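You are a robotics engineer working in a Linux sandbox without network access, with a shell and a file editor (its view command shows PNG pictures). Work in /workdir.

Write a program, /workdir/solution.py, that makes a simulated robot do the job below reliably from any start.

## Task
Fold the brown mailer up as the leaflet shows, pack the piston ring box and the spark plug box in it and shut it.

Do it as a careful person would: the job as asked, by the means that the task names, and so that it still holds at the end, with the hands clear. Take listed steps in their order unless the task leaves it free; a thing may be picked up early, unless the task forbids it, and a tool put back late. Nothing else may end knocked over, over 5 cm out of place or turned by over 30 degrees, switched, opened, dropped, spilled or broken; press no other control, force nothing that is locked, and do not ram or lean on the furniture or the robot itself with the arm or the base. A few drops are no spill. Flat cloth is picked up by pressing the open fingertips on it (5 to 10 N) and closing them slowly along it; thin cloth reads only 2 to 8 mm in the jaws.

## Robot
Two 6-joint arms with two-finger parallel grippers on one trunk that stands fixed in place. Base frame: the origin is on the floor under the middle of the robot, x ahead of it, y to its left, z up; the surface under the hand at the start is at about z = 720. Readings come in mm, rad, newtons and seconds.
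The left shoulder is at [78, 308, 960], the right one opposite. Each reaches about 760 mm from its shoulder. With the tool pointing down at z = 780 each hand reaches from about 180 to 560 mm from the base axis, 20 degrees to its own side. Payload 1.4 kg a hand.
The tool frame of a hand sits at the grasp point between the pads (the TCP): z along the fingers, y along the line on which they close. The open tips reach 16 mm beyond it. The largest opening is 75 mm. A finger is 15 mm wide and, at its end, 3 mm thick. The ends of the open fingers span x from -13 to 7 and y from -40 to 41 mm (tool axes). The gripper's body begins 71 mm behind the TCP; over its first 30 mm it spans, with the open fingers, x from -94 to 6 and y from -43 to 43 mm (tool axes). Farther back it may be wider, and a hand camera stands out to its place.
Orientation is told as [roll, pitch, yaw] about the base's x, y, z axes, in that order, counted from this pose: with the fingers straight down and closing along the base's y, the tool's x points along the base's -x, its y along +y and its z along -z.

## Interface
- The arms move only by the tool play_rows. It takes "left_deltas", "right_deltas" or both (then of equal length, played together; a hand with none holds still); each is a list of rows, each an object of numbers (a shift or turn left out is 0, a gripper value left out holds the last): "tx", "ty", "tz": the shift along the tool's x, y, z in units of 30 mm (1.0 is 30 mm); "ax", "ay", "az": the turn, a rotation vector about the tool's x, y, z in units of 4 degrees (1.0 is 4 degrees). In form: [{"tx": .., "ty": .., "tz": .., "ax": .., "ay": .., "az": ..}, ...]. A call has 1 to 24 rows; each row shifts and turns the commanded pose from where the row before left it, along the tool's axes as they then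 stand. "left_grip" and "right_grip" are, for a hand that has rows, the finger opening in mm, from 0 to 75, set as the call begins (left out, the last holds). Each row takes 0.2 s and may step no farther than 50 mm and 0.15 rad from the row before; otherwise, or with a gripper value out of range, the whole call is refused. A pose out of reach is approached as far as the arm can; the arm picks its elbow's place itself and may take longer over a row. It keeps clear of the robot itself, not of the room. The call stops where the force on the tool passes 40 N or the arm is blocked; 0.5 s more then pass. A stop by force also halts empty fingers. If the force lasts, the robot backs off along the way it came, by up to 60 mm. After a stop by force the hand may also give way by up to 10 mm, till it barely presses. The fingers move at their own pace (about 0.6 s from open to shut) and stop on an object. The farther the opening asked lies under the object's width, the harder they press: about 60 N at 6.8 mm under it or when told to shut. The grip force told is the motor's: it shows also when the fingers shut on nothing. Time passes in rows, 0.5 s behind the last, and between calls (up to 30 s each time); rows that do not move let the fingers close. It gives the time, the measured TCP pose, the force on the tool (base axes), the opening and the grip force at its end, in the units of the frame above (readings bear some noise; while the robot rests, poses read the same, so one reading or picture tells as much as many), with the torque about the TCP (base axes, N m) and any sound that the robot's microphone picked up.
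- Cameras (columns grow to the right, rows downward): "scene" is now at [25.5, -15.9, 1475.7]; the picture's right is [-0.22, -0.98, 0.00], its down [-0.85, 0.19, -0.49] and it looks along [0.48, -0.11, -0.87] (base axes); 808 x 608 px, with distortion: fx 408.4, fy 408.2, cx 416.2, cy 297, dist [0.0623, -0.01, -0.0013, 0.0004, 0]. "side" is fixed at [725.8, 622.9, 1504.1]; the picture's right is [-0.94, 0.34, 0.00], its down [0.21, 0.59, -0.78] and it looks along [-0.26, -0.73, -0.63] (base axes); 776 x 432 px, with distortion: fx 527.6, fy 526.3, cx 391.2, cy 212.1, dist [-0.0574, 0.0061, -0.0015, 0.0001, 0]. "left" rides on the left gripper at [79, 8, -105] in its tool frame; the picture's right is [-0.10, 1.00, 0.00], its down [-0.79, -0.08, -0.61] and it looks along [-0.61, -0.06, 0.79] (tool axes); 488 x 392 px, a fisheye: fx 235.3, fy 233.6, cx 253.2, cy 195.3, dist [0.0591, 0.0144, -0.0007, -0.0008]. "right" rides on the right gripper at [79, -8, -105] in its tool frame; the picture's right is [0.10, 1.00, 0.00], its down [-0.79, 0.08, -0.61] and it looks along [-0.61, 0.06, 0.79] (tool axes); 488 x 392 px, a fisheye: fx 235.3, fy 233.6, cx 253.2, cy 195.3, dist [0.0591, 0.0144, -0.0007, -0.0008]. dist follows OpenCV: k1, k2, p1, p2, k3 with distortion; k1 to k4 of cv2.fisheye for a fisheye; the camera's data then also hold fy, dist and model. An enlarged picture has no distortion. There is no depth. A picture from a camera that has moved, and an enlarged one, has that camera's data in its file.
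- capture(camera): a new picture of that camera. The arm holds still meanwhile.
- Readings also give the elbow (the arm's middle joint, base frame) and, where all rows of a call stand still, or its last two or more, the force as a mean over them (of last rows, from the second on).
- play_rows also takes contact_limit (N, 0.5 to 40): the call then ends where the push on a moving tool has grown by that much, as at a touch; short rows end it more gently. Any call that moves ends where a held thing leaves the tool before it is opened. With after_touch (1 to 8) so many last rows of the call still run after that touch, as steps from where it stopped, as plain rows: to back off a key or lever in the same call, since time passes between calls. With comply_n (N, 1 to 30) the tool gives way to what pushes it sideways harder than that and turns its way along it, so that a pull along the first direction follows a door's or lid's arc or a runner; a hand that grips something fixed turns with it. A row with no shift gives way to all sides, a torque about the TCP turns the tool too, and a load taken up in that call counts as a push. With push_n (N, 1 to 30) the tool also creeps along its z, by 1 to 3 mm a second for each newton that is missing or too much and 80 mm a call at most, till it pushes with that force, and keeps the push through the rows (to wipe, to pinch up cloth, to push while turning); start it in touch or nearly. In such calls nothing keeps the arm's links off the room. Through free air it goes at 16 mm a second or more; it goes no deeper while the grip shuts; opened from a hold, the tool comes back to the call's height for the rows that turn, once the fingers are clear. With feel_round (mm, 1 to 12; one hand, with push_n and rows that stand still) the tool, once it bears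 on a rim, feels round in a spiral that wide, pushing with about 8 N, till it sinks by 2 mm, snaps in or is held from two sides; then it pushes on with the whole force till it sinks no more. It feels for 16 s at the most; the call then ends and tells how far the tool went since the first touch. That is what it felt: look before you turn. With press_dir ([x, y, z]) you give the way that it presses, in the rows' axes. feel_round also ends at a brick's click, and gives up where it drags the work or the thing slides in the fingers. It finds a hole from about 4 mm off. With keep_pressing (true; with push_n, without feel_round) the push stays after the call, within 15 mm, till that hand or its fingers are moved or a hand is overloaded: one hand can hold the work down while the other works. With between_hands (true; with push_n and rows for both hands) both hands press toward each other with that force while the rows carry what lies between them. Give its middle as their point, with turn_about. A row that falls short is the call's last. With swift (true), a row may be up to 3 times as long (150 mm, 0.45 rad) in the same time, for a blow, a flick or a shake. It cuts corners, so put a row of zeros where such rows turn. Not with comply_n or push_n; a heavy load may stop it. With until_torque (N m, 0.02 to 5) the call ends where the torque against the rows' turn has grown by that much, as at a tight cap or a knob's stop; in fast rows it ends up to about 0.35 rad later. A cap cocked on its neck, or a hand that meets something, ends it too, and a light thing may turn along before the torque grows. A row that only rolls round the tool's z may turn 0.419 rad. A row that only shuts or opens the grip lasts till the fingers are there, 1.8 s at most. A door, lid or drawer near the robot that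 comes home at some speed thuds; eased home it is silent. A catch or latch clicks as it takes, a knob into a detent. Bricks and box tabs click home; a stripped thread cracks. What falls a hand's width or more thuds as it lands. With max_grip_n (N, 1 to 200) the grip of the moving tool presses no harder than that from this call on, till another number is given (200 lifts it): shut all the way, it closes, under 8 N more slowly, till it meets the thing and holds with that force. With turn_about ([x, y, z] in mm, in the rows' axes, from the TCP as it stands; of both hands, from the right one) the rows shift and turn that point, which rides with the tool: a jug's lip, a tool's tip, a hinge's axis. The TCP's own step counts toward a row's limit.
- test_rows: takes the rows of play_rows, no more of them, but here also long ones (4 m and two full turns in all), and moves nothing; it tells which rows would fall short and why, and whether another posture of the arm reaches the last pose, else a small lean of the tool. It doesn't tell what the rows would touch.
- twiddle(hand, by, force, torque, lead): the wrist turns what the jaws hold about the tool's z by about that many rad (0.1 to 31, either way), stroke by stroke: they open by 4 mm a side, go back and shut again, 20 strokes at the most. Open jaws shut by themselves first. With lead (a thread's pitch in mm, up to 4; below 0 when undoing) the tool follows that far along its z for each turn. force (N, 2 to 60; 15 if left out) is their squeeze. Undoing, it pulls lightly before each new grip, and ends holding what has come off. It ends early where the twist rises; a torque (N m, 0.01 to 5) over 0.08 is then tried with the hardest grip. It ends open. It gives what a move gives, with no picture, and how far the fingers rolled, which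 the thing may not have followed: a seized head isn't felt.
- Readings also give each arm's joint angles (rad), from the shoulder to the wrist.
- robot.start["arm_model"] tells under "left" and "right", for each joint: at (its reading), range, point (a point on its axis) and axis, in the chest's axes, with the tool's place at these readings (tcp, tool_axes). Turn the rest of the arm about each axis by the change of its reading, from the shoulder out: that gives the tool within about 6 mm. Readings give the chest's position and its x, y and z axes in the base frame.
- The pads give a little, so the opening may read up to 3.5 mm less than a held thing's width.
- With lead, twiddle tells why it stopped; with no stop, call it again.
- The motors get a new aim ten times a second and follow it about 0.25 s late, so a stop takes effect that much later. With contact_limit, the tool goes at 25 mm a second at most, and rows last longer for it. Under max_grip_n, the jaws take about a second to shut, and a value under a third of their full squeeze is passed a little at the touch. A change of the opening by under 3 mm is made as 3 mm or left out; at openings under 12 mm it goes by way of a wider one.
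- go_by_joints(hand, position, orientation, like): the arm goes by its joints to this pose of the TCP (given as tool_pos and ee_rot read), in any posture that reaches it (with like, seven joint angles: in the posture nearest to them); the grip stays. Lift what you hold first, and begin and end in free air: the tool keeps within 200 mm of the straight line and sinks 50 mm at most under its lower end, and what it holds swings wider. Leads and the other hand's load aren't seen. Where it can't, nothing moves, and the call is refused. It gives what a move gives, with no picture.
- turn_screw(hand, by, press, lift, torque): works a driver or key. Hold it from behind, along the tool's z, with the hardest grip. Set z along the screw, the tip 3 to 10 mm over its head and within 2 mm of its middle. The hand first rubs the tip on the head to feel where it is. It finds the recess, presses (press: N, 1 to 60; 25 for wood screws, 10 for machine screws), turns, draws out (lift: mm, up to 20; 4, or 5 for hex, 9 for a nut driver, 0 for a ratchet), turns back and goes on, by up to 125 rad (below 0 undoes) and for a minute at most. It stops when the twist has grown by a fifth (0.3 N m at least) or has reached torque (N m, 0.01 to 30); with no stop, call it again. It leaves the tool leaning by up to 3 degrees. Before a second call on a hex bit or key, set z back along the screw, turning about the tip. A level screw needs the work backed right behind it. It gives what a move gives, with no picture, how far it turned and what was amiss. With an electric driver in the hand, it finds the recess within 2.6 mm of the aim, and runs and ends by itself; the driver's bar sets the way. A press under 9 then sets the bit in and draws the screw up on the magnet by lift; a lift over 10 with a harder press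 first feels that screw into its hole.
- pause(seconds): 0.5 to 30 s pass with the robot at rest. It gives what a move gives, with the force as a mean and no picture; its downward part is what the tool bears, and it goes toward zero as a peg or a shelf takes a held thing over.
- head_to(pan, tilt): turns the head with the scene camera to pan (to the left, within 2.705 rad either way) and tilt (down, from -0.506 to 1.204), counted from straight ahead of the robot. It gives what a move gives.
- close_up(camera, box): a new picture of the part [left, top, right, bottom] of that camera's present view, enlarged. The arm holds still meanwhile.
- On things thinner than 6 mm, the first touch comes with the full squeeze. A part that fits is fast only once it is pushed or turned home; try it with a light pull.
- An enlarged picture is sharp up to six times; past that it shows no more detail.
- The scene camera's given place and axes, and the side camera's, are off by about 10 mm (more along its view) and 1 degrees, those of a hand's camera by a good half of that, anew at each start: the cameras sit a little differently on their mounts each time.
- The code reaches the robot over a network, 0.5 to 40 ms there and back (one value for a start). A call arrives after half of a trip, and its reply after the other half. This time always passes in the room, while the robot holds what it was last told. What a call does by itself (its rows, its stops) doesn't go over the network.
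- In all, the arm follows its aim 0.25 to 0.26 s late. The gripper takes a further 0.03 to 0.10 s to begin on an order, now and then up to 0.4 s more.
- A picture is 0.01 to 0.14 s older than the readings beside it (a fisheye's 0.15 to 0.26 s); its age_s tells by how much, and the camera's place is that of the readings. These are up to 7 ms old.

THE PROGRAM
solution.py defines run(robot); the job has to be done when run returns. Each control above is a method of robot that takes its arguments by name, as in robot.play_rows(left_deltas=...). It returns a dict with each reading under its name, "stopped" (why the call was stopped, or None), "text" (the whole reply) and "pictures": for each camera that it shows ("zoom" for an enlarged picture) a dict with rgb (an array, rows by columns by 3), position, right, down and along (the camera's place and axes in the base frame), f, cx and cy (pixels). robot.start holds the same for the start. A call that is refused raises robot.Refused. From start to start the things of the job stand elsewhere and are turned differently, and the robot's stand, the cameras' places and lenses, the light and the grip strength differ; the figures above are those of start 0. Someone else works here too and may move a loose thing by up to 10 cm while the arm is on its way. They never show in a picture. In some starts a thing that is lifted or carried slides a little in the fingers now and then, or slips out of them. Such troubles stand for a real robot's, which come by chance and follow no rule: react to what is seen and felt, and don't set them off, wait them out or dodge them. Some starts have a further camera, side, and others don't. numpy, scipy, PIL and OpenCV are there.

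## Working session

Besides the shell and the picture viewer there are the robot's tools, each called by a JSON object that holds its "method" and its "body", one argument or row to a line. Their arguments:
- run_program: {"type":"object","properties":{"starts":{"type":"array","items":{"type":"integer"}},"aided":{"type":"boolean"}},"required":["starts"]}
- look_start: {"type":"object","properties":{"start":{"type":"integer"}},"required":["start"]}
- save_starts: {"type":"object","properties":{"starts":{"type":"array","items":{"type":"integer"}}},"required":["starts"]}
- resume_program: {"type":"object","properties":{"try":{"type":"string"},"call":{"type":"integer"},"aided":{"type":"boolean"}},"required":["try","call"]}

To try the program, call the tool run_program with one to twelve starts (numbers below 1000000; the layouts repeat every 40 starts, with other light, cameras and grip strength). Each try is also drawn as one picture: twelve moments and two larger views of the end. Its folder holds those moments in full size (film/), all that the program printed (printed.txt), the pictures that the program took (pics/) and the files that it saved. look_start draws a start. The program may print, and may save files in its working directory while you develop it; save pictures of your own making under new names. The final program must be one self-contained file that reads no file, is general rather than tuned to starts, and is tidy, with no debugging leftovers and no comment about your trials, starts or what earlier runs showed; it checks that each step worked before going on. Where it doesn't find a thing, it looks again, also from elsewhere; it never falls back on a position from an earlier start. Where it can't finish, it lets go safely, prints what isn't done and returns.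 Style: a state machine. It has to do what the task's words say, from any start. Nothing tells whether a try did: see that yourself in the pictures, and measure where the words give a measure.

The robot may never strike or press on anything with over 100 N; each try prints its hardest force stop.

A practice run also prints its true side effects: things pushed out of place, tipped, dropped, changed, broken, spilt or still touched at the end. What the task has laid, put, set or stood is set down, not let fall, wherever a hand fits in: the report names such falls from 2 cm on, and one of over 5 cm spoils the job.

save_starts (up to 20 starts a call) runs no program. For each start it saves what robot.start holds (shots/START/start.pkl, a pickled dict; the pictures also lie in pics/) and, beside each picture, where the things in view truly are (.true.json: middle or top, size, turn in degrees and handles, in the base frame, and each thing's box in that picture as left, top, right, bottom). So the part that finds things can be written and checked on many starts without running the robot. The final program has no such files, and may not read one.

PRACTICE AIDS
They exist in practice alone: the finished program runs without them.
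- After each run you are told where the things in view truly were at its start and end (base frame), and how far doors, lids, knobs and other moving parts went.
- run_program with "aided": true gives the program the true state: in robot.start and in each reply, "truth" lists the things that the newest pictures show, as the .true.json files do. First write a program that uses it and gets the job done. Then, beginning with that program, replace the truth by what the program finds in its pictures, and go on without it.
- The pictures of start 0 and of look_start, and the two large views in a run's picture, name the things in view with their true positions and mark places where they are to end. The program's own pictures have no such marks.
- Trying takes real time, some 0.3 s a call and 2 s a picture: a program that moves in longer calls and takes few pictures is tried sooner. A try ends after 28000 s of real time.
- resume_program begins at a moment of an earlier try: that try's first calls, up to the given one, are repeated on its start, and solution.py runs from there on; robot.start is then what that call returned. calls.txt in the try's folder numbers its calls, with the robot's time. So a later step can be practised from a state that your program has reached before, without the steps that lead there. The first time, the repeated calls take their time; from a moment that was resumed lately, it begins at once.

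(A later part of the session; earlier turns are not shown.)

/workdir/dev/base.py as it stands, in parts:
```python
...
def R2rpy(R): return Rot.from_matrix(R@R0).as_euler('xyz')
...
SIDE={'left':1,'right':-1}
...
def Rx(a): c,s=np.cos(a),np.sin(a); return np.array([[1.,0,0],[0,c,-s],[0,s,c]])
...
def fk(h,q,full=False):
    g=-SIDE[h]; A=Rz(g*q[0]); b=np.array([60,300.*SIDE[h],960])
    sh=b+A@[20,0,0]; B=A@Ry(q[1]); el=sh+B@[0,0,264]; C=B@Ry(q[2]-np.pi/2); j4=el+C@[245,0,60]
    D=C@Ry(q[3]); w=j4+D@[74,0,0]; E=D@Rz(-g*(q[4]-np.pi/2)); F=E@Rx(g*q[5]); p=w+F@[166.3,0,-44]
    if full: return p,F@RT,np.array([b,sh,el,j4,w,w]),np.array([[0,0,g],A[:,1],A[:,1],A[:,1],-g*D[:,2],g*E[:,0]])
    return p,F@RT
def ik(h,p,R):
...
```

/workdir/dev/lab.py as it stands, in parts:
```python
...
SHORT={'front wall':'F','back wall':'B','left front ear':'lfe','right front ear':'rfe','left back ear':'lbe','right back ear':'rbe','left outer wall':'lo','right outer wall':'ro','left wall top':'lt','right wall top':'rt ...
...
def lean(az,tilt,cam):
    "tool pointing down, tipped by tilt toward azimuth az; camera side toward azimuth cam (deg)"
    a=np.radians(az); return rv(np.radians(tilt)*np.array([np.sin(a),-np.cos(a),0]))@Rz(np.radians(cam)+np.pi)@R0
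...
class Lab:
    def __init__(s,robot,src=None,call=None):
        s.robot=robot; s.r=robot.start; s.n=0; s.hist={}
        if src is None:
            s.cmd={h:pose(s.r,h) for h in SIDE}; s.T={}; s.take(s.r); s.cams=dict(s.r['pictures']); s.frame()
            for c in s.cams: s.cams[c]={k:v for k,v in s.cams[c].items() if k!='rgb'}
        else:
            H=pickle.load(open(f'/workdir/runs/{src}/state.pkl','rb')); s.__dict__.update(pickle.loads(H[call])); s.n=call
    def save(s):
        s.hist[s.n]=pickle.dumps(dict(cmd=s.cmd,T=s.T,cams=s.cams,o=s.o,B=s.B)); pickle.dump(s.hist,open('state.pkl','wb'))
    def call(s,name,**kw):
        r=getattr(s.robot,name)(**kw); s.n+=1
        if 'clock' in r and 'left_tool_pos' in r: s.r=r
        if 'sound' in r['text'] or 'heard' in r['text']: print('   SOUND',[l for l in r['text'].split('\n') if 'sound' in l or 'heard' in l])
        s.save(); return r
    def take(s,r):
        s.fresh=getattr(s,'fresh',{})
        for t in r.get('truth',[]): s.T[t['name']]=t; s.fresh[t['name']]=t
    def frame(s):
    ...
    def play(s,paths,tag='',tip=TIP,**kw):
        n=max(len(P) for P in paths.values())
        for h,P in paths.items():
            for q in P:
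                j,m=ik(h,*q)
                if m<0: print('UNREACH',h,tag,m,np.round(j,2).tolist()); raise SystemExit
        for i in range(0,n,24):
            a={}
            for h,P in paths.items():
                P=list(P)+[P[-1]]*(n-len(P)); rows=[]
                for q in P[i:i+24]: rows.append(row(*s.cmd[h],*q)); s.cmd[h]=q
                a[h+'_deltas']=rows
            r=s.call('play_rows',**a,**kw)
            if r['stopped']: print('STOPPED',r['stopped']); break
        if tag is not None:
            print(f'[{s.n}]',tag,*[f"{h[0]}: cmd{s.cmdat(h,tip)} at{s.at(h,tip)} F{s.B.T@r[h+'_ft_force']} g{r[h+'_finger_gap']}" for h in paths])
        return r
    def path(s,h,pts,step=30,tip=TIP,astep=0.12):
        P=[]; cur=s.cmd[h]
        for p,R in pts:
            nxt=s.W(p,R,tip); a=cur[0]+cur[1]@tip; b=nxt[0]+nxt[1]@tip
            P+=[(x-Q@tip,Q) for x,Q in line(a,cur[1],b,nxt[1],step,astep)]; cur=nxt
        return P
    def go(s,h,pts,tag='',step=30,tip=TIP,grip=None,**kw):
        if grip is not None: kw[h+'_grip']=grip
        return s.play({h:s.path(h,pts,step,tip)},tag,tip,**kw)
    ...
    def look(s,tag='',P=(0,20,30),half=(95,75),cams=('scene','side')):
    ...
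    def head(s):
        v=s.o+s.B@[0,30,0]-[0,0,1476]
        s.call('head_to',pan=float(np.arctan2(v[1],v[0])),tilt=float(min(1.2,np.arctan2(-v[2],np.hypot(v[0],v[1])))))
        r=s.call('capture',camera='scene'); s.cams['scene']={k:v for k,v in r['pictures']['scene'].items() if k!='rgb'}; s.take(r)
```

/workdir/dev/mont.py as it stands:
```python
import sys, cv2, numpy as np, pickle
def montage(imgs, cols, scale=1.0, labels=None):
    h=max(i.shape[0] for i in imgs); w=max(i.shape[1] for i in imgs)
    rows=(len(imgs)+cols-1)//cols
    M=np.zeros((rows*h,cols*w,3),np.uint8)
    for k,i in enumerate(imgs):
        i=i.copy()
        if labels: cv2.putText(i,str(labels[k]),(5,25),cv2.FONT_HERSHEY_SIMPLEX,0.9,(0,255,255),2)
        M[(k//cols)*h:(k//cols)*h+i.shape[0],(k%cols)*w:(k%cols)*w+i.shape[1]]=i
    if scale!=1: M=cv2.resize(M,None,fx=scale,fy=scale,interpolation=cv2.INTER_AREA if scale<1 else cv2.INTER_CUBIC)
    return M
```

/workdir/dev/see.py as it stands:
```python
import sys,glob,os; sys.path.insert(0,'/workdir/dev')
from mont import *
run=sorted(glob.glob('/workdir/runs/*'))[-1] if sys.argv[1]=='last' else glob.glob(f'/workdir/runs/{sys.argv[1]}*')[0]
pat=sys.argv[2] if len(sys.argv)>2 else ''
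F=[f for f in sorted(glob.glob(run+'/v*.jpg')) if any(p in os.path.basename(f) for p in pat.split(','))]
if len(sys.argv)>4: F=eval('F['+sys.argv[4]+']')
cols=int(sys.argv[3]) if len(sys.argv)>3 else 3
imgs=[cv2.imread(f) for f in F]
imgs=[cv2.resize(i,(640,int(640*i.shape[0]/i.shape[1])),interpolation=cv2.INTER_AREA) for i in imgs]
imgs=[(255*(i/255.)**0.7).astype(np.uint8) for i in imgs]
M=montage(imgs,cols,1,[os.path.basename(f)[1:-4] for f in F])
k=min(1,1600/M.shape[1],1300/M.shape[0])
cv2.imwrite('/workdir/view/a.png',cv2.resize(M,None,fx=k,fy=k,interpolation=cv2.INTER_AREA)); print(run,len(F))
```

View /workdir/view/a.png

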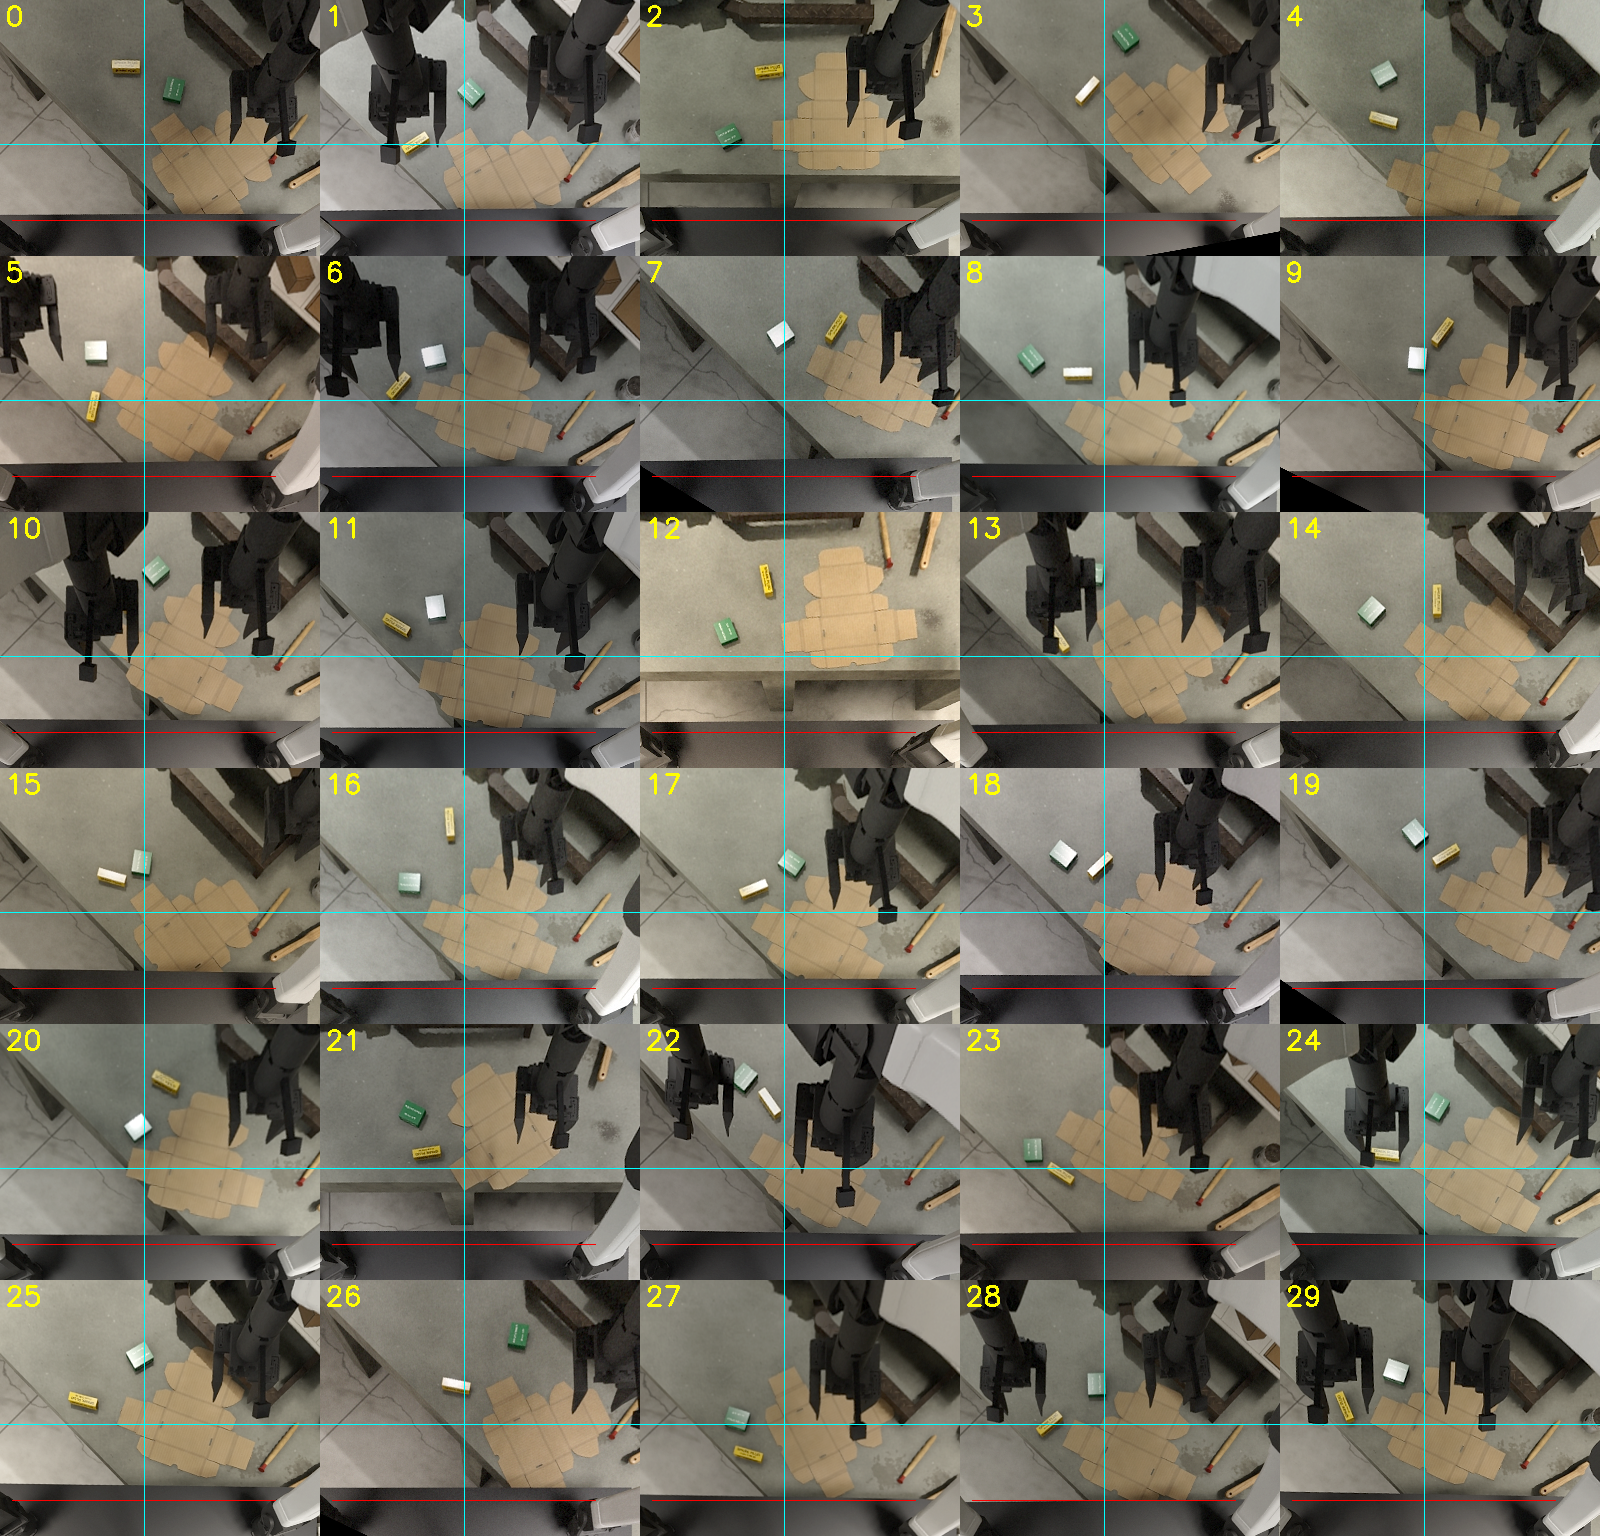

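```bash
cd /workdir; python3 - <<'EOF'
import re
s=open('dev/lab.py').read()
s=s.replace("""        s.save(); return r
    def take""","""        for l in r['text'].split('\\n'):
            if 'out of reach' in l: print('   SHORT',l); raise SystemExit
        s.save(); return r
    def take""")
open('dev/lab.py','w').write(s)
EOF
cat > solution.py <<'EOF'
import sys,os
sys.path.insert(0,'/workdir/dev')
from lab import *
def run(robot):
    L=Lab(robot); L.head()
    Rp=lean(0,35,180)
    L.go('left',[((-50,20,150),Rp),((-50,20,30),Rp)],'pin above',grip=0)
    L.go('left',[((-50,20,-20),Rp)],'pin',step=10)
    Rr=lean(90,20,0)
    L.go('right',[((50,-120,100),Rr),((50,-120,15),Rr)],'above',grip=0)
    L.go('right',[((50,-120,-6),Rr)],'down',step=5)
    L.look('down',cams=('scene','side','right'))
    L.go('right',[((50,-90,-6),Rr)],'push',step=5)
    L.look('push',cams=('scene','right'))
    L.go('right',[((50,-88,20),Rr)],'lift',step=4)
    L.look('lift',cams=('scene','right'))
    for a in (45,70,95,120):
        t=np.radians(a)
        L.go('right',[((50,-50.5-48*np.cos(t),1.4+48*np.sin(t)),Rr)],f'arc{a}',step=6)
        L.look(f'arc{a}',cams=('scene','right'))
    L.go('right',[((50,-100,45),Rr),((50,-130,100),Rr)],'back',step=10)
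    L.look('rel')
    L.call('pause',seconds=20)
    L.look('rel2')
EOF
```

```text
(no output)
```

{"method": "run_program", "body": {
  "starts": [23],
  "aided": true
}}

```text
start 23: the program ran to its end; ended at 1 s after 2 calls; force stops 0; side effects: none; picture: runs/009_start23/film.png
truly, at the start (base frame, mm): brown mailer middle [436.0, -73.0, 721.0], turned -120.0 degrees; piston ring box middle [449.0, 199.0, 728.0], turned -178.0 degrees; brown mailer inside top [439.0, -74.0, 723.0], turned -120.0 degrees; spark plug box middle [374.0, 113.0, 730.0], turned -123.0 degrees; brown mailer right front ear middle [316.0, -124.0, 721.0], turned to -0.0 degrees (shut 90.0, open 0.0); brown mailer right outer wall middle [379.0, -173.0, 721.0], turned to -0.0 degrees (shut 90.0, open 0.0); brown mailer right wall top middle [362.0, -201.0, 721.0], turned to -0.0 degrees (shut 90.0, open 0.0); brown mailer right inner wall middle [346.0, -229.0, 721.0], turned to -0.0 degrees (shut 90.0, open 0.0); brown mailer front wall middle [367.0, -33.0, 721.0], turned to 0.0 degrees (shut 90.0, open 0.0); brown mailer right back ear middle [452.0, -202.0, 721.0], turned to 0.0 degrees (shut 90.0, open 0.0); brown mailer back wall middle [506.0, -112.0, 721.0], turned to -0.0 degrees (shut 90.0, open 0.0); brown mailer left front ear middle [420.0, 57.0, 721.0], turned to -0.0 degrees (shut 90.0, open 0.0); lapping stick middle [350.0, -370.0, 729.0], turned -127.0 degrees; brown mailer right lid wing middle [526.0, -235.0, 721.0], turned to 0.0 degrees (shut 90.0, open 0.0); brown mailer left outer wall middle [493.0, 28.0, 721.0], turned to -0.0 degrees (shut 90.0, open 0.0); brown mailer lid middle [573.0, -151.0, 721.0], turned to -0.0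 degrees (shut 90.0, open 0.0)
truly, at the end (base frame, mm): brown mailer middle [436.0, -73.0, 721.0], turned -120.0 degrees; piston ring box middle [449.0, 199.0, 728.0], turned -178.0 degrees; brown mailer inside top [439.0, -74.0, 723.0], turned -120.0 degrees; spark plug box middle [374.0, 113.0, 730.0], turned -123.0 degrees; brown mailer right front ear middle [316.0, -124.0, 721.0], turned to -0.0 degrees (shut 90.0, open 0.0); brown mailer right outer wall middle [379.0, -173.0, 721.0], turned to -0.0 degrees (shut 90.0, open 0.0); brown mailer right wall top middle [362.0, -201.0, 721.0], turned to -0.0 degrees (shut 90.0, open 0.0); brown mailer right inner wall middle [346.0, -229.0, 721.0], turned to -0.0 degrees (shut 90.0, open 0.0); brown mailer front wall middle [367.0, -33.0, 721.0], turned to 0.0 degrees (shut 90.0, open 0.0); brown mailer right back ear middle [452.0, -202.0, 721.0], turned to 0.0 degrees (shut 90.0, open 0.0); brown mailer back wall middle [506.0, -112.0, 721.0], turned to -0.0 degrees (shut 90.0, open 0.0); brown mailer left front ear middle [420.0, 57.0, 721.0], turned to -0.0 degrees (shut 90.0, open 0.0); lapping stick middle [350.0, -370.0, 729.0], turned -127.0 degrees; brown mailer right lid wing middle [526.0, -235.0, 721.0], turned to 0.0 degrees (shut 90.0, open 0.0); brown mailer left outer wall middle [493.0, 28.0, 721.0], turned to -0.0 degrees (shut 90.0, open 0.0); brown mailer lid middle [573.0, -151.0, 721.0], turned to -0.0 degrees (shut 90.0, open 0.0)
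truly, parts that move: brown mailer right front ear turns from 90 (shut) to 0 (open) degrees: -0 at the start, -0 to -0 on the way, -0 at the end; brown mailer right outer wall turns from 90 (shut) to 0 (open) degrees: -0 at the start, -0 to -0 on the way, -0 at the end; brown mailer right wall top turns from 90 (shut) to 0 (open) degrees: -0 at the start, -0 to -0 on the way, -0 at the end; brown mailer right inner wall turns from 90 (shut) to 0 (open) degrees: -0 at the start, -0 to -0 on the way, -0 at the end; brown mailer front wall turns from 90 (shut) to 0 (open) degrees: 0 at the start, 0 to 0 on the way, 0 at the end; brown mailer right back ear turns from 90 (shut) to 0 (open) degrees: 0 at the start, 0 to 0 on the way, 0 at the end; brown mailer back wall turns from 90 (shut) to 0 (open) degrees: -0 at the start, -0 to -0 on the way, -0 at the end; brown mailer left front ear turns from 90 (shut) to 0 (open) degrees: -0 at the start, -0 to -0 on the way, -0 at the end
UNREACH left pin above -0.02421125314206506 [0.53, 1.13, 0.48, 1.5, 0.98, -1.44]
```

```bash
cd /workdir; python3 dev/see.py last _scene,_right 4 ':12'
```

```text
Traceback (most recent call last):
  File "/workdir/dev/see.py", line 11, in <module>
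    M=montage(imgs,cols,1,[os.path.basename(f)[1:-4] for f in F])
  File "/workdir/dev/mont.py", line 3, in montage
    h=max(i.shape[0] for i in imgs); w=max(i.shape[1] for i in imgs)
ValueError: max() iterable argument is empty
```

View /workdir/view/a.png

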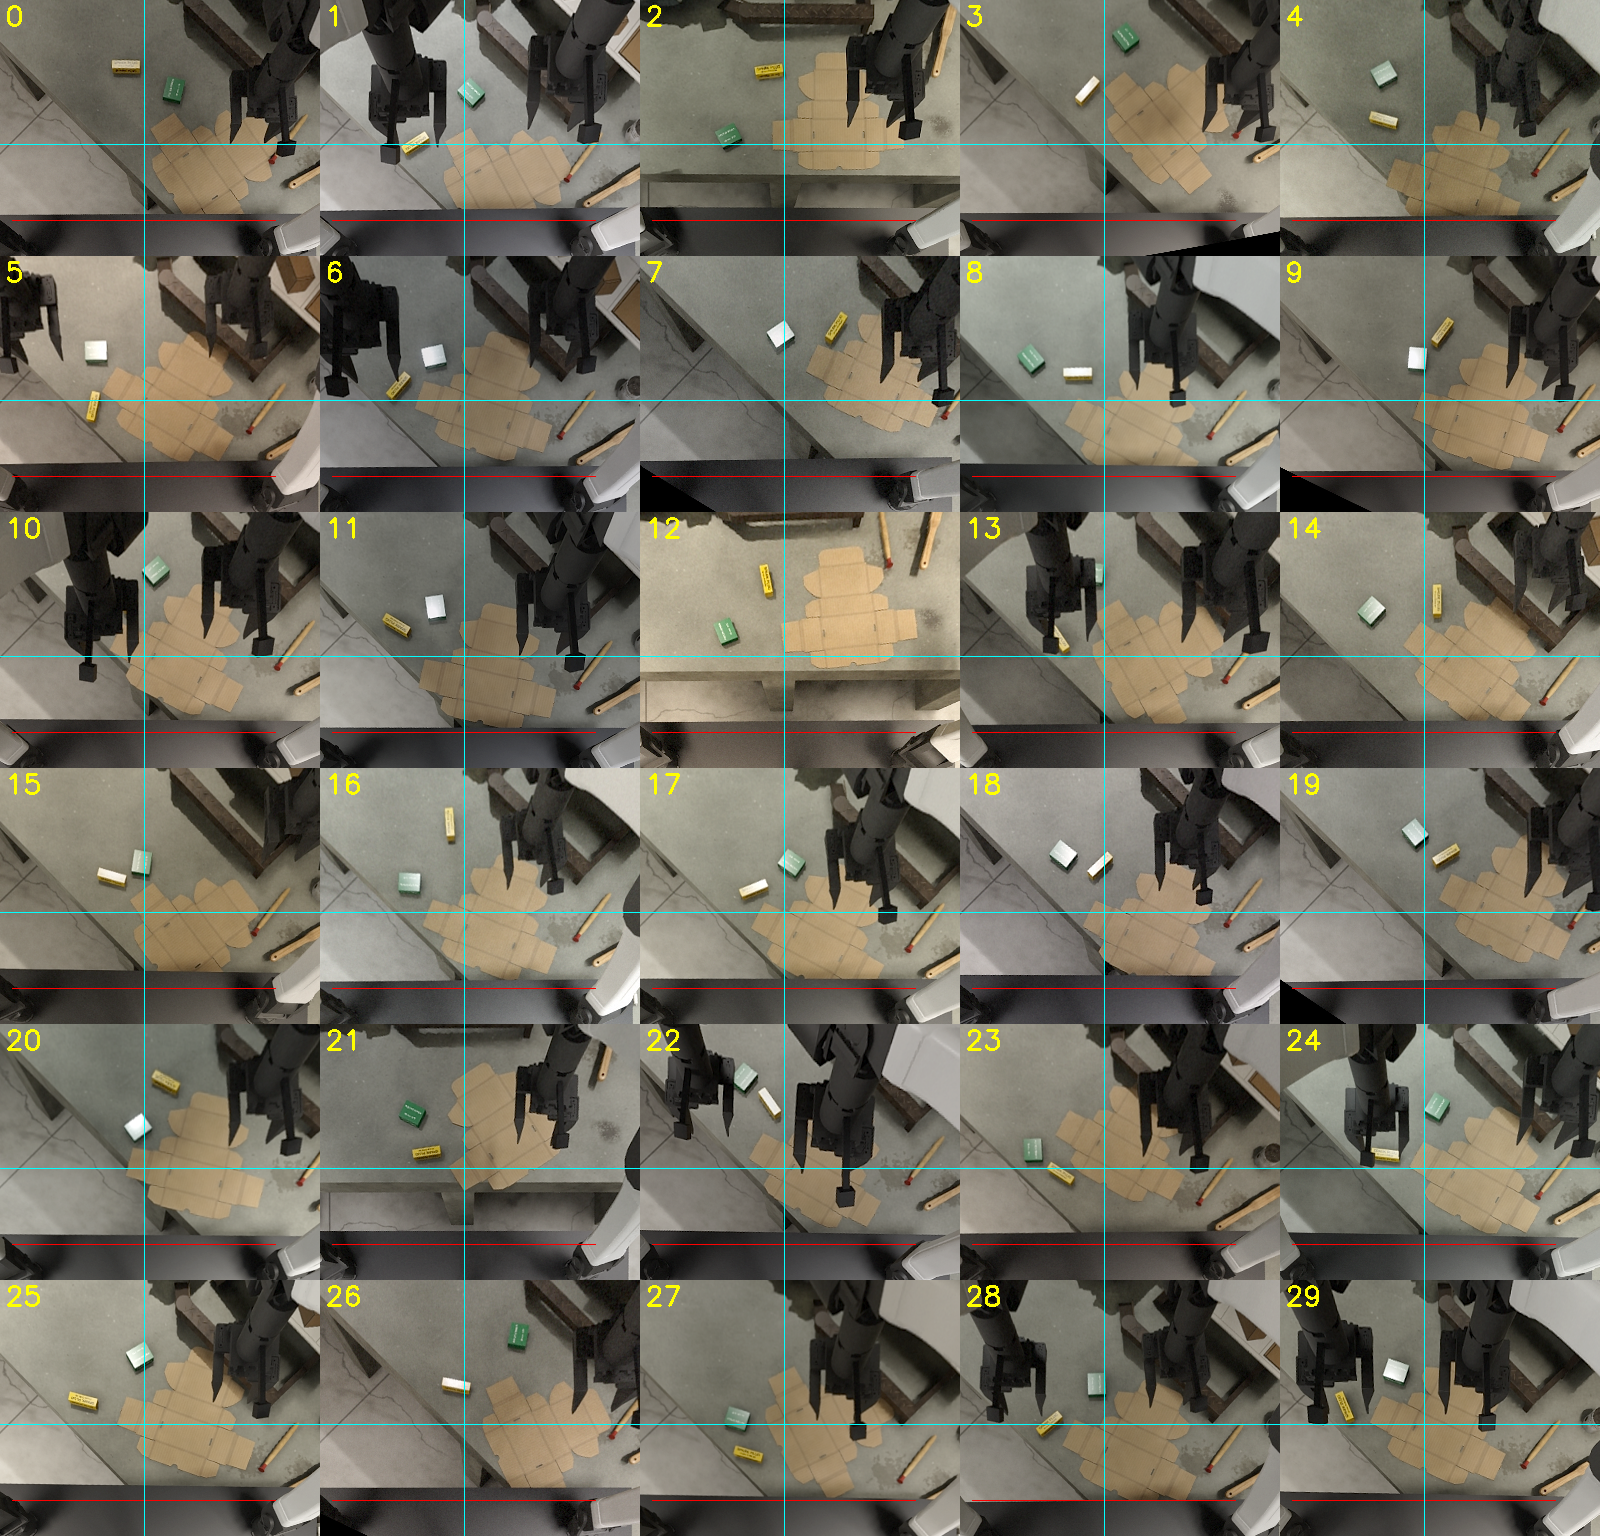

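```bash
cd /workdir; cat > dev/geo.py <<'EOF'
from base import *
def hand_spheres(h,gap):
    S=[]
    for sg in (1,-1):
        for x,z,r in ((0,10,5),(-3,-2,8),(-14,-14,9),(-2,-18,8),(-8,-36,14),(-32,-36,14),(-8,-58,16),(-40,-58,16),(-76,-60,16)):
            S.append((x,sg*(gap/2+max(0,(10-z)*0.16)),z,r))
    for x in (-10,-44,-78):
        for y in (-28,0,28): S.append((x,y,-82,19))
    for z in (-110,-135,-160,-185): S.append((-44,0,z,31))
    for x in (5,25,45,62): S.append((x,8*SIDE[h]*x/80,-120,8))
    S.append((80,8*SIDE[h],-118,18))
    return np.array(S,float)
def arm_spheres(h,p,R,gap):
    q,m=ik(h,p,R); _,_,P,A=fk(h,q,True); S=hand_spheres(h,gap)
    C=[np.c_[S[:,:3]@R.T+p,S[:,3]]]
    w=P[4]; C.append([[*(w+A[4]*(-SIDE[h])*-1*45),36]]) ; C.append([[*w,34]])
    C.append([[*(P[3]),45]])
    for t in np.linspace(0.15,1,7): C.append([[*(P[3]+(P[2]-P[3])*t+np.array([0,0,15])),42]])
    return np.vstack(C)
def plate_gap(S):
    d=np.maximum(np.abs(S[:,:3]-[47,0,885])-[113,410,8],0); return (np.linalg.norm(d,axis=1)-S[:,3]).min()
def arms_gap(A,B): return (np.linalg.norm(A[:,None,:3]-B[None,:,:3],axis=2)-A[:,None,3]-B[None,:,3]).min()
EOF
cat > dev/dry.py <<'EOF'
import sys,os,importlib.util; sys.path.insert(0,'/workdir/dev')
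from geo import *
import lab
class Fake:
    def __init__(s,start):
        s.start=pickle.load(open(f'/workdir/shots/{start}/start.pkl','rb')); T={}
        for c in ['scene','left','right','side']:
            for t in json.load(open(f'/workdir/shots/{start}/pics/000_{c}.true.json'))['things']: T[t['name']]=t
        s.start['truth']=list(T.values()); s.gap={h:75 for h in SIDE}; s.L=None
    def rep(s):
        r=dict(s.start); r['text']=''; r['truth']=[]; r['pictures']=dict(r['pictures'],zoom=r['pictures']['scene'])
        for h in SIDE:
            r[h+'_tool_pos']=s.L.cmd[h][0]; r[h+'_ee_rot']=R2rpy(s.L.cmd[h][1]); r[h+'_finger_gap']=s.gap[h]
        return r
    def __getattr__(s,n): return lambda **kw: s.rep()
start=int(sys.argv[1]); F=Fake(start)
_init=lab.Lab.__init__
def init(s,*a,**k): F.L=s; _init(s,*a,**k)
lab.Lab.__init__=init
_play=lab.Lab.play
def play(s,paths,tag='',tip=lab.TIP,**kw):
    for h in SIDE: F.gap[h]=kw.get(h+'_grip',F.gap[h])
    n=max(len(P) for P in paths.values()); worst=[9,999,999,999]
    for i in range(n):
        cur={h:(paths[h][min(i,len(paths[h])-1)] if h in paths else s.cmd[h]) for h in SIDE}
        S={h:arm_spheres(h,*cur[h],F.gap[h]) for h in SIDE}
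        for h in paths:
            worst[0]=min(worst[0],ik(h,*cur[h])[1]); worst[1]=min(worst[1],plate_gap(S[h])); worst[3]=min(worst[3],(S[h][18:,2]-S[h][18:,3]).min()-720)
        worst[2]=min(worst[2],arms_gap(S['left'],S['right']))
    flag='  <<<<' if worst[0]<0.05 or worst[1]<12 or worst[2]<10 or worst[3]<0 else ''
    if flag or '-v' in sys.argv: print(f'{tag}: ik {worst[0]:.2f} plate {worst[1]:.0f} arms {worst[2]:.0f} table {worst[3]:.0f}',[np.round(ik(h,*P[-1])[0],2).tolist() for h,P in paths.items()],flag)
    for h,P in paths.items(): s.cmd[h]=P[-1]
    s.r=F.rep(); return s.r
lab.Lab.play=play
lab.Lab.look=lambda *a,**k: None
lab.Lab.save=lambda s: None
sp=importlib.util.spec_from_file_location('sol','/workdir/solution.py'); m=importlib.util.module_from_spec(sp); sp.loader.exec_module(m)
os.makedirs('/tmp/dry',exist_ok=True); os.chdir('/tmp/dry'); m.run(F); print('dry done')
EOF
sed -i 's/Rp=lean(0,35,180)/Rp=lean(30,35,200)/; s/((-50,20,150),Rp),/((-120,-20,150),Rp),/' solution.py; python3 dev/dry.py 23 -v
```

```text
pin above: ik 0.18 plate 142 arms 105 table 77 [[0.58, 0.98, 1.29, 0.5, 1.07, -1.07]] 
pin: ik 0.64 plate 187 arms 108 table 27 [[0.58, 1.09, 1.3, 0.38, 1.07, -1.07]] 
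above: ik 0.18 plate 56 arms 5 table 78 [[0.97, 0.73, 1.85, 0.53, 1.92, -0.08]]   <<<<
down: ik 1.02 plate 58 arms 48 table 57 [[0.97, 0.79, 1.85, 0.47, 1.92, -0.08]] 
push: ik 1.07 plate 68 arms 42 table 57 [[0.89, 0.8, 1.84, 0.44, 1.92, -0.17]] 
lift: ik 1.02 plate 84 arms 37 table 61 [[0.89, 0.73, 1.84, 0.52, 1.92, -0.17]] 
arc45: ik 0.97 plate 85 arms 27 table 88 [[0.88, 0.69, 1.83, 0.56, 1.91, -0.18]] 
arc70: ik 0.95 plate 91 arms 12 table 101 [[0.83, 0.67, 1.81, 0.59, 1.91, -0.23]] 
arc95: ik 0.95 plate 106 arms 4 table 110 [[0.78, 0.67, 1.79, 0.58, 1.91, -0.28]]   <<<<
arc120: ik 0.96 plate 124 arms -5 table 106 [[0.73, 0.7, 1.77, 0.56, 1.9, -0.33]]   <<<<
back: ik 0.73 plate 65 arms -1 table 106 [[0.99, 0.54, 1.77, 0.81, 1.92, -0.06]]   <<<<
dry done
```

```bash
cd /workdir; sed -i 's/Rr=lean(90,20,0)/Rr=Rx(np.radians(20))@lean(180,20,0)/; s/((50,-120,100),Rr),/((150,-120,150),Rr),/' solution.py; python3 dev/dry.py 23
```

```text
dry done
```

{"method": "run_program", "body": {
  "starts": [23],
  "aided": true
}}

```text
start 23: the program ran to its end; ended at 46 s after 33 calls; force stops 0; side effects: spares mailer is still touched; picture: runs/010_start23/film.png
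truly, at the start (base frame, mm): brown mailer middle [436.0, -73.0, 721.0], turned -120.0 degrees; piston ring box middle [449.0, 199.0, 728.0], turned -178.0 degrees; brown mailer inside top [439.0, -74.0, 723.0], turned -120.0 degrees; spark plug box middle [374.0, 113.0, 730.0], turned -123.0 degrees; brown mailer right front ear middle [316.0, -124.0, 721.0], turned to -0.0 degrees (shut 90.0, open 0.0); brown mailer right outer wall middle [379.0, -173.0, 721.0], turned to -0.0 degrees (shut 90.0, open 0.0); brown mailer right wall top middle [362.0, -201.0, 721.0], turned to -0.0 degrees (shut 90.0, open 0.0); brown mailer right inner wall middle [346.0, -229.0, 721.0], turned to -0.0 degrees (shut 90.0, open 0.0); brown mailer front wall middle [367.0, -33.0, 721.0], turned to 0.0 degrees (shut 90.0, open 0.0); brown mailer right back ear middle [452.0, -202.0, 721.0], turned to 0.0 degrees (shut 90.0, open 0.0); brown mailer back wall middle [506.0, -112.0, 721.0], turned to -0.0 degrees (shut 90.0, open 0.0); brown mailer left front ear middle [420.0, 57.0, 721.0], turned to -0.0 degrees (shut 90.0, open 0.0); lapping stick middle [350.0, -370.0, 729.0], turned -127.0 degrees; brown mailer right lid wing middle [526.0, -235.0, 721.0], turned to 0.0 degrees (shut 90.0, open 0.0); brown mailer left outer wall middle [493.0, 28.0, 721.0], turned to -0.0 degrees (shut 90.0, open 0.0); brown mailer lid middle [573.0, -151.0, 721.0], turned to -0.0 degrees (shut 90.0, open 0.0)
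truly, at the end (base frame, mm): brown mailer middle [439.0, -75.0, 721.0], turned -120.0 degrees; piston ring box middle [449.0, 199.0, 728.0], turned -178.0 degrees; brown mailer inside top [443.0, -77.0, 723.0], turned -120.0 degrees; spark plug box middle [374.0, 113.0, 730.0], turned -123.0 degrees; brown mailer left outer wall middle [497.0, 24.0, 722.0], turned to 0.0 degrees (shut 90.0, open 0.0); brown mailer left back ear middle [560.0, -24.0, 722.0], turned to 0.0 degrees (shut 90.0, open 0.0); brown mailer back wall middle [509.0, -116.0, 721.0], turned to 0.0 degrees (shut 90.0, open 0.0); brown mailer left wall top middle [514.0, 53.0, 722.0], turned to -0.0 degrees (shut 90.0, open 0.0); brown mailer left front ear middle [424.0, 54.0, 722.0], turned to 0.0 degrees (shut 90.0, open 0.0); brown mailer front wall middle [370.0, -36.0, 722.0], turned to -0.0 degrees (shut 90.0, open 0.0); brown mailer left inner wall middle [530.0, 81.0, 722.0], turned to -0.0 degrees (shut 90.0, open 0.0); brown mailer left lid wing middle [625.0, -72.0, 722.0], turned to 0.0 degrees (shut 90.0, open 0.0); brown mailer right front ear middle [319.0, -126.0, 722.0], turned to 0.0 degrees (shut 90.0, open 0.0); brown mailer lid middle [577.0, -155.0, 721.0], turned to -0.0 degrees (shut 90.0, open 0.0); brown mailer right back ear middle [455.0, -205.0, 722.0], turned to 0.0 degrees (shut 90.0, open 0.0); brown mailer right outer wall middle [381.0, -175.0, 722.0], turned to 0.0 degrees (shut 90.0, open 0.0)
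truly, parts that move: brown mailer right front ear turns from 90 (shut) to 0 (open) degrees: -0 at the start, -0 to -0 on the way, 0 at the end; brown mailer right outer wall turns from 90 (shut) to 0 (open) degrees: -0 at the start, -0 to -0 on the way, 0 at the end; brown mailer right wall top turns from 90 (shut) to 0 (open) degrees: -0 at the start, -0 to -0 on the way, -0 at the end; brown mailer right inner wall turns from 90 (shut) to 0 (open) degrees: -0 at the start, -0 to -0 on the way, -0 at the end; brown mailer front wall turns from 90 (shut) to 0 (open) degrees: 0 at the start, 0 to 0 on the way, -0 at the end; brown mailer right back ear turns from 90 (shut) to 0 (open) degrees: 0 at the start, 0 to 0 on the way, 0 at the end; brown mailer back wall turns from 90 (shut) to 0 (open) degrees: -0 at the start, -0 to -0 on the way, 0 at the end; brown mailer left front ear turns from 90 (shut) to 0 (open) degrees: -0 at the start, -0 to -0 on the way, 0 at the end
[3] pin above l: cmd[-50.  20.  30.] at[-51.2  17.4  35.3] F[0.4 0.  0. ] g0.0
[4] pin l: cmd[-50.  20. -20.] at[-49.7  23.9   1.6] F[-1.  -4.9  5.1] g0.0
[5] above r: cmd[  50. -120.   15.] at[  53.4 -119.9   16.7] F[ 0.8 -0.7  0.6] g0.0
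[6] down r: cmd[  50. -120.   -6.] at[  52.4 -120.    -1. ] F[ 2.5 -1.3  5.9] g0.0
[9] LOOK down  box (array([0.7, 2.7, 1. ]), -120.0, 0)
[10] push r: cmd[ 50. -90.  -6.] at[  52.1 -117.6   -2. ] F[  6.8 -11.1  17.2] g0.0
[12] LOOK push  box (array([0.7, 2.7, 1. ]), -120.0, 0)
[13] lift r: cmd[ 50. -88.  20.] at[ 52.5 -92.2  15. ] F[ 0.   0.1 -1.3] g0.0
[15] LOOK lift  box (array([0.2, 3.6, 1. ]), -120.0, 0)
[16] arc45 r: cmd[ 50.  -84.4  35.3] at[ 53.4 -87.5  29.4] F[ 0.5 -1.  -1.5] g0.0
[18] LOOK arc45  box (array([0.2, 3.6, 1. ]), -120.0, 0)
[19] arc70 r: cmd[ 50.  -66.9  46.5] at[ 54.2 -68.8  41.4] F[-0.9 -0.3 -1.3] g0.0
[21] LOOK arc70  box (array([0.2, 3.6, 1. ]), -120.0, 0)
[22] arc95 r: cmd[ 50.  -46.3  49.2] at[ 54.  -48.   44.7] F[ 0.9 -0.1 -0.5] g0.0
[24] LOOK arc95  box (array([0.2, 3.6, 1. ]), -120.0, 0)
[25] arc120 r: cmd[ 50.  -26.5  43. ] at[ 52.7 -28.1  44.6] F[ 1.2 -1.1  0.3] g0.0
[27] LOOK arc120  box (array([0.2, 3.6, 1. ]), -120.0, 0)
[28] back r: cmd[  50. -130.  100.] at[  53.9 -130.1   94.4] F[ 0.5 -0.4 -1.5] g0.0
[30] LOOK rel  box (array([0.2, 3.6, 1. ]), -120.0, 0)
[33] LOOK rel2  box (array([0.2, 3.6, 1. ]), -120.0, 0)
```

```bash
cd /workdir; python3 - <<'EOF'
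s=open('dev/lab.py').read()
s=s.replace("""        s.save(); return r
    def take""","""        if name in('play_rows','pause'):
            with open('log.pkl','ab') as f: pickle.dump((s.n,dict(s.cmd),{k:v for k,v in r.items() if k not in('pictures','truth','text')}),f)
        s.save(); return r
    def take""")
open('dev/lab.py','w').write(s)
EOF
cat > solution.py <<'EOF'
import sys,os
sys.path.insert(0,'/workdir/dev')
from lab import *
def run(robot):
    L=Lab(robot,'010_start23',5)
    Rr=Rx(np.radians(20))@lean(180,20,0)
    L.go('right',[((50,-113,8),Rr)],'near',step=5)
    for z in (4,1,-1,-3): L.go('right',[((50,-113,z),Rr)],'down',step=5)
    for y in (-110,-107,-104,-101,-98,-95): L.go('right',[((50,y,-2),Rr)],'push',step=5)
    L.look('push',cams=('scene','right'))
    for z in (0,2,4,6,8,10,13,16,20,25):
        L.go('right',[((50,-95,z),Rr)],'lift',step=4)
        if z in (6,13,25): L.look(f'lift{z}',cams=('scene',))
EOF
python3 dev/dry.py 23
```

```text
dry done
```

{"method": "resume_program", "body": {
  "try": "010_start23",
  "call": 5,
  "aided": true
}}

```text
start 23: the program ran to its end; ended at 27 s after 26 calls; force stops 0; side effects: spares mailer is still touched; picture: runs/011_start23/film.png
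truly, at the start (base frame, mm): brown mailer middle [436.0, -73.0, 721.0], turned -120.0 degrees; piston ring box middle [449.0, 199.0, 728.0], turned -178.0 degrees; brown mailer inside top [439.0, -74.0, 723.0], turned -120.0 degrees; spark plug box middle [374.0, 113.0, 730.0], turned -123.0 degrees; brown mailer right front ear middle [316.0, -124.0, 721.0], turned to -0.0 degrees (shut 90.0, open 0.0); brown mailer right outer wall middle [379.0, -173.0, 721.0], turned to -0.0 degrees (shut 90.0, open 0.0); brown mailer right wall top middle [362.0, -201.0, 721.0], turned to -0.0 degrees (shut 90.0, open 0.0); brown mailer right inner wall middle [346.0, -229.0, 721.0], turned to -0.0 degrees (shut 90.0, open 0.0); brown mailer front wall middle [367.0, -33.0, 721.0], turned to 0.0 degrees (shut 90.0, open 0.0); brown mailer right back ear middle [452.0, -202.0, 721.0], turned to 0.0 degrees (shut 90.0, open 0.0); brown mailer back wall middle [506.0, -112.0, 721.0], turned to -0.0 degrees (shut 90.0, open 0.0); brown mailer left front ear middle [420.0, 57.0, 721.0], turned to -0.0 degrees (shut 90.0, open 0.0); lapping stick middle [350.0, -370.0, 729.0], turned -127.0 degrees; brown mailer right lid wing middle [526.0, -235.0, 721.0], turned to 0.0 degrees (shut 90.0, open 0.0); brown mailer left outer wall middle [493.0, 28.0, 721.0], turned to -0.0 degrees (shut 90.0, open 0.0); brown mailer lid middle [573.0, -151.0, 721.0], turned to -0.0 degrees (shut 90.0, open 0.0)
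truly, at the end (base frame, mm): brown mailer middle [439.0, -75.0, 721.0], turned -120.0 degrees; piston ring box middle [449.0, 199.0, 728.0], turned -178.0 degrees; brown mailer inside top [442.0, -77.0, 723.0], turned -120.0 degrees; spark plug box middle [374.0, 113.0, 730.0], turned -123.0 degrees; brown mailer left outer wall middle [497.0, 25.0, 722.0], turned to 0.0 degrees (shut 90.0, open 0.0); brown mailer front wall middle [370.0, -35.0, 722.0], turned to 0.0 degrees (shut 90.0, open 0.0); brown mailer right front ear middle [318.0, -126.0, 722.0], turned to 0.0 degrees (shut 90.0, open 0.0); brown mailer left back ear middle [559.0, -24.0, 722.0], turned to 0.0 degrees (shut 90.0, open 0.0); brown mailer back wall middle [508.0, -115.0, 721.0], turned to 0.0 degrees (shut 90.0, open 0.0); brown mailer left wall top middle [513.0, 53.0, 722.0], turned to -0.0 degrees (shut 90.0, open 0.0); brown mailer left front ear middle [423.0, 55.0, 722.0], turned to 0.0 degrees (shut 90.0, open 0.0); brown mailer left inner wall middle [529.0, 81.0, 722.0], turned to -0.0 degrees (shut 90.0, open 0.0); brown mailer right outer wall middle [381.0, -175.0, 722.0], turned to 0.0 degrees (shut 90.0, open 0.0); brown mailer left lid wing middle [624.0, -71.0, 722.0], turned to 0.0 degrees (shut 90.0, open 0.0); brown mailer lid middle [576.0, -154.0, 721.0], turned to -0.0 degrees (shut 90.0, open 0.0); brown mailer right wall top middle [364.0, -203.0, 722.0], turned to -0.0 degrees (shut 90.0, open 0.0)
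truly, parts that move: brown mailer right front ear turns from 90 (shut) to 0 (open) degrees: -0 at the start, -0 to -0 on the way, 0 at the end; brown mailer right outer wall turns from 90 (shut) to 0 (open) degrees: -0 at the start, -0 to -0 on the way, 0 at the end; brown mailer right wall top turns from 90 (shut) to 0 (open) degrees: -0 at the start, -0 to -0 on the way, -0 at the end; brown mailer right inner wall turns from 90 (shut) to 0 (open) degrees: -0 at the start, -0 to -0 on the way, -0 at the end; brown mailer front wall turns from 90 (shut) to 0 (open) degrees: 0 at the start, 0 to 0 on the way, 0 at the end; brown mailer right back ear turns from 90 (shut) to 0 (open) degrees: 0 at the start, 0 to 0 on the way, 0 at the end; brown mailer back wall turns from 90 (shut) to 0 (open) degrees: -0 at the start, -0 to -0 on the way, 0 at the end; brown mailer left front ear turns from 90 (shut) to 0 (open) degrees: -0 at the start, -0 to -0 on the way, 0 at the end
[6] near r: cmd[  50. -113.    8.] at[  52.7 -114.2    9.1] F[ 1.6 -0.5  0.5] g0.0
[7] down r: cmd[  50. -113.    4.] at[  52.7 -114.4    5.5] F[1.2 0.8 0.8] g0.0
[8] down r: cmd[  50. -113.    1.] at[  52.3 -114.1    2.5] F[ 1.1 -0.7  0.4] g0.0
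[9] down r: cmd[  50. -113.   -1.] at[  51.6 -114.1    0.4] F[0.5 0.9 0.7] g0.0
[10] down r: cmd[  50. -113.   -3.] at[  51.5 -114.    -1.2] F[ 1.7 -1.2  2.3] g0.0
[11] push r: cmd[  50. -110.   -2.] at[  51.3 -113.7   -1.1] F[ 2.4 -2.7  4. ] g0.0
[12] push r: cmd[  50. -107.   -2.] at[  51.3 -113.6   -1.2] F[ 3.1 -4.1  5.6] g0.0
[13] push r: cmd[  50. -104.   -2.] at[  51.4 -113.    -1.3] F[ 2.2 -3.7  6.6] g0.0
[14] push r: cmd[  50. -101.   -2.] at[  51.3 -112.9   -1.3] F[ 2.2 -5.4  6.5] g0.0
[15] push r: cmd[ 50. -98.  -2.] at[  51.3 -112.9   -1.5] F[ 3.3 -6.3  8.6] g0.0
[16] push r: cmd[ 50. -95.  -2.] at[  51.4 -113.    -1.5] F[ 4.  -7.9 10.2] g0.0
[18] LOOK push  box (array([0.7, 2.7, 1. ]), -120.0, 0)
[19] lift r: cmd[ 50. -95.   0.] at[  51.4 -113.    -1.4] F[ 3.4 -6.6  6.2] g0.0
[20] lift r: cmd[ 50. -95.   2.] at[ 54.6 -98.8   0.1] F[ 0.5  0.4 -0.9] g0.0
[21] lift r: cmd[ 50. -95.   4.] at[ 53.8 -98.5   0.5] F[ 0.3  0.4 -2. ] g0.0
[22] lift r: cmd[ 50. -95.   6.] at[ 53.7 -98.8   0.9] F[-0.2  0.1 -0.9] g0.0
[23] LOOK lift6  box (array([0.2, 3.6, 1. ]), -120.0, 0)
[24] lift r: cmd[ 50. -95.   8.] at[ 53.4 -98.6   2.7] F[-0.7 -0.3 -1.1] g0.0
[25] lift r: cmd[ 50. -95.  10.] at[ 53.6 -99.    3.8] F[-0.2  0.6 -0.8] g0.0
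[26] lift r: cmd[ 50. -95.  13.] at[ 53.4 -98.3   7. ] F[ 0.2  0.4 -0.3] g0.0
[27] LOOK lift13  box (array([0.2, 3.6, 1. ]), -120.0, 0)
[28] lift r: cmd[ 50. -95.  16.] at[ 54.1 -98.5   9.8] F[ 0.2 -0.5 -0.9] g0.0
[29] lift r: cmd[ 50. -95.  20.] at[ 53.7 -98.3  14.4] F[ 0.1 -0.3 -1.1] g0.0
[30] lift r: cmd[ 50. -95.  25.] at[ 54.5 -98.5  18.7] F[ 1.3  0.4 -1. ] g0.0
[31] LOOK lift25  box (array([0.2, 3.6, 1. ]), -120.0, 0)
```

```bash
cd /workdir; python3 dev/see.py last push,lift6,lift13 2
```

```text
/workdir/runs/011_start23 4
```

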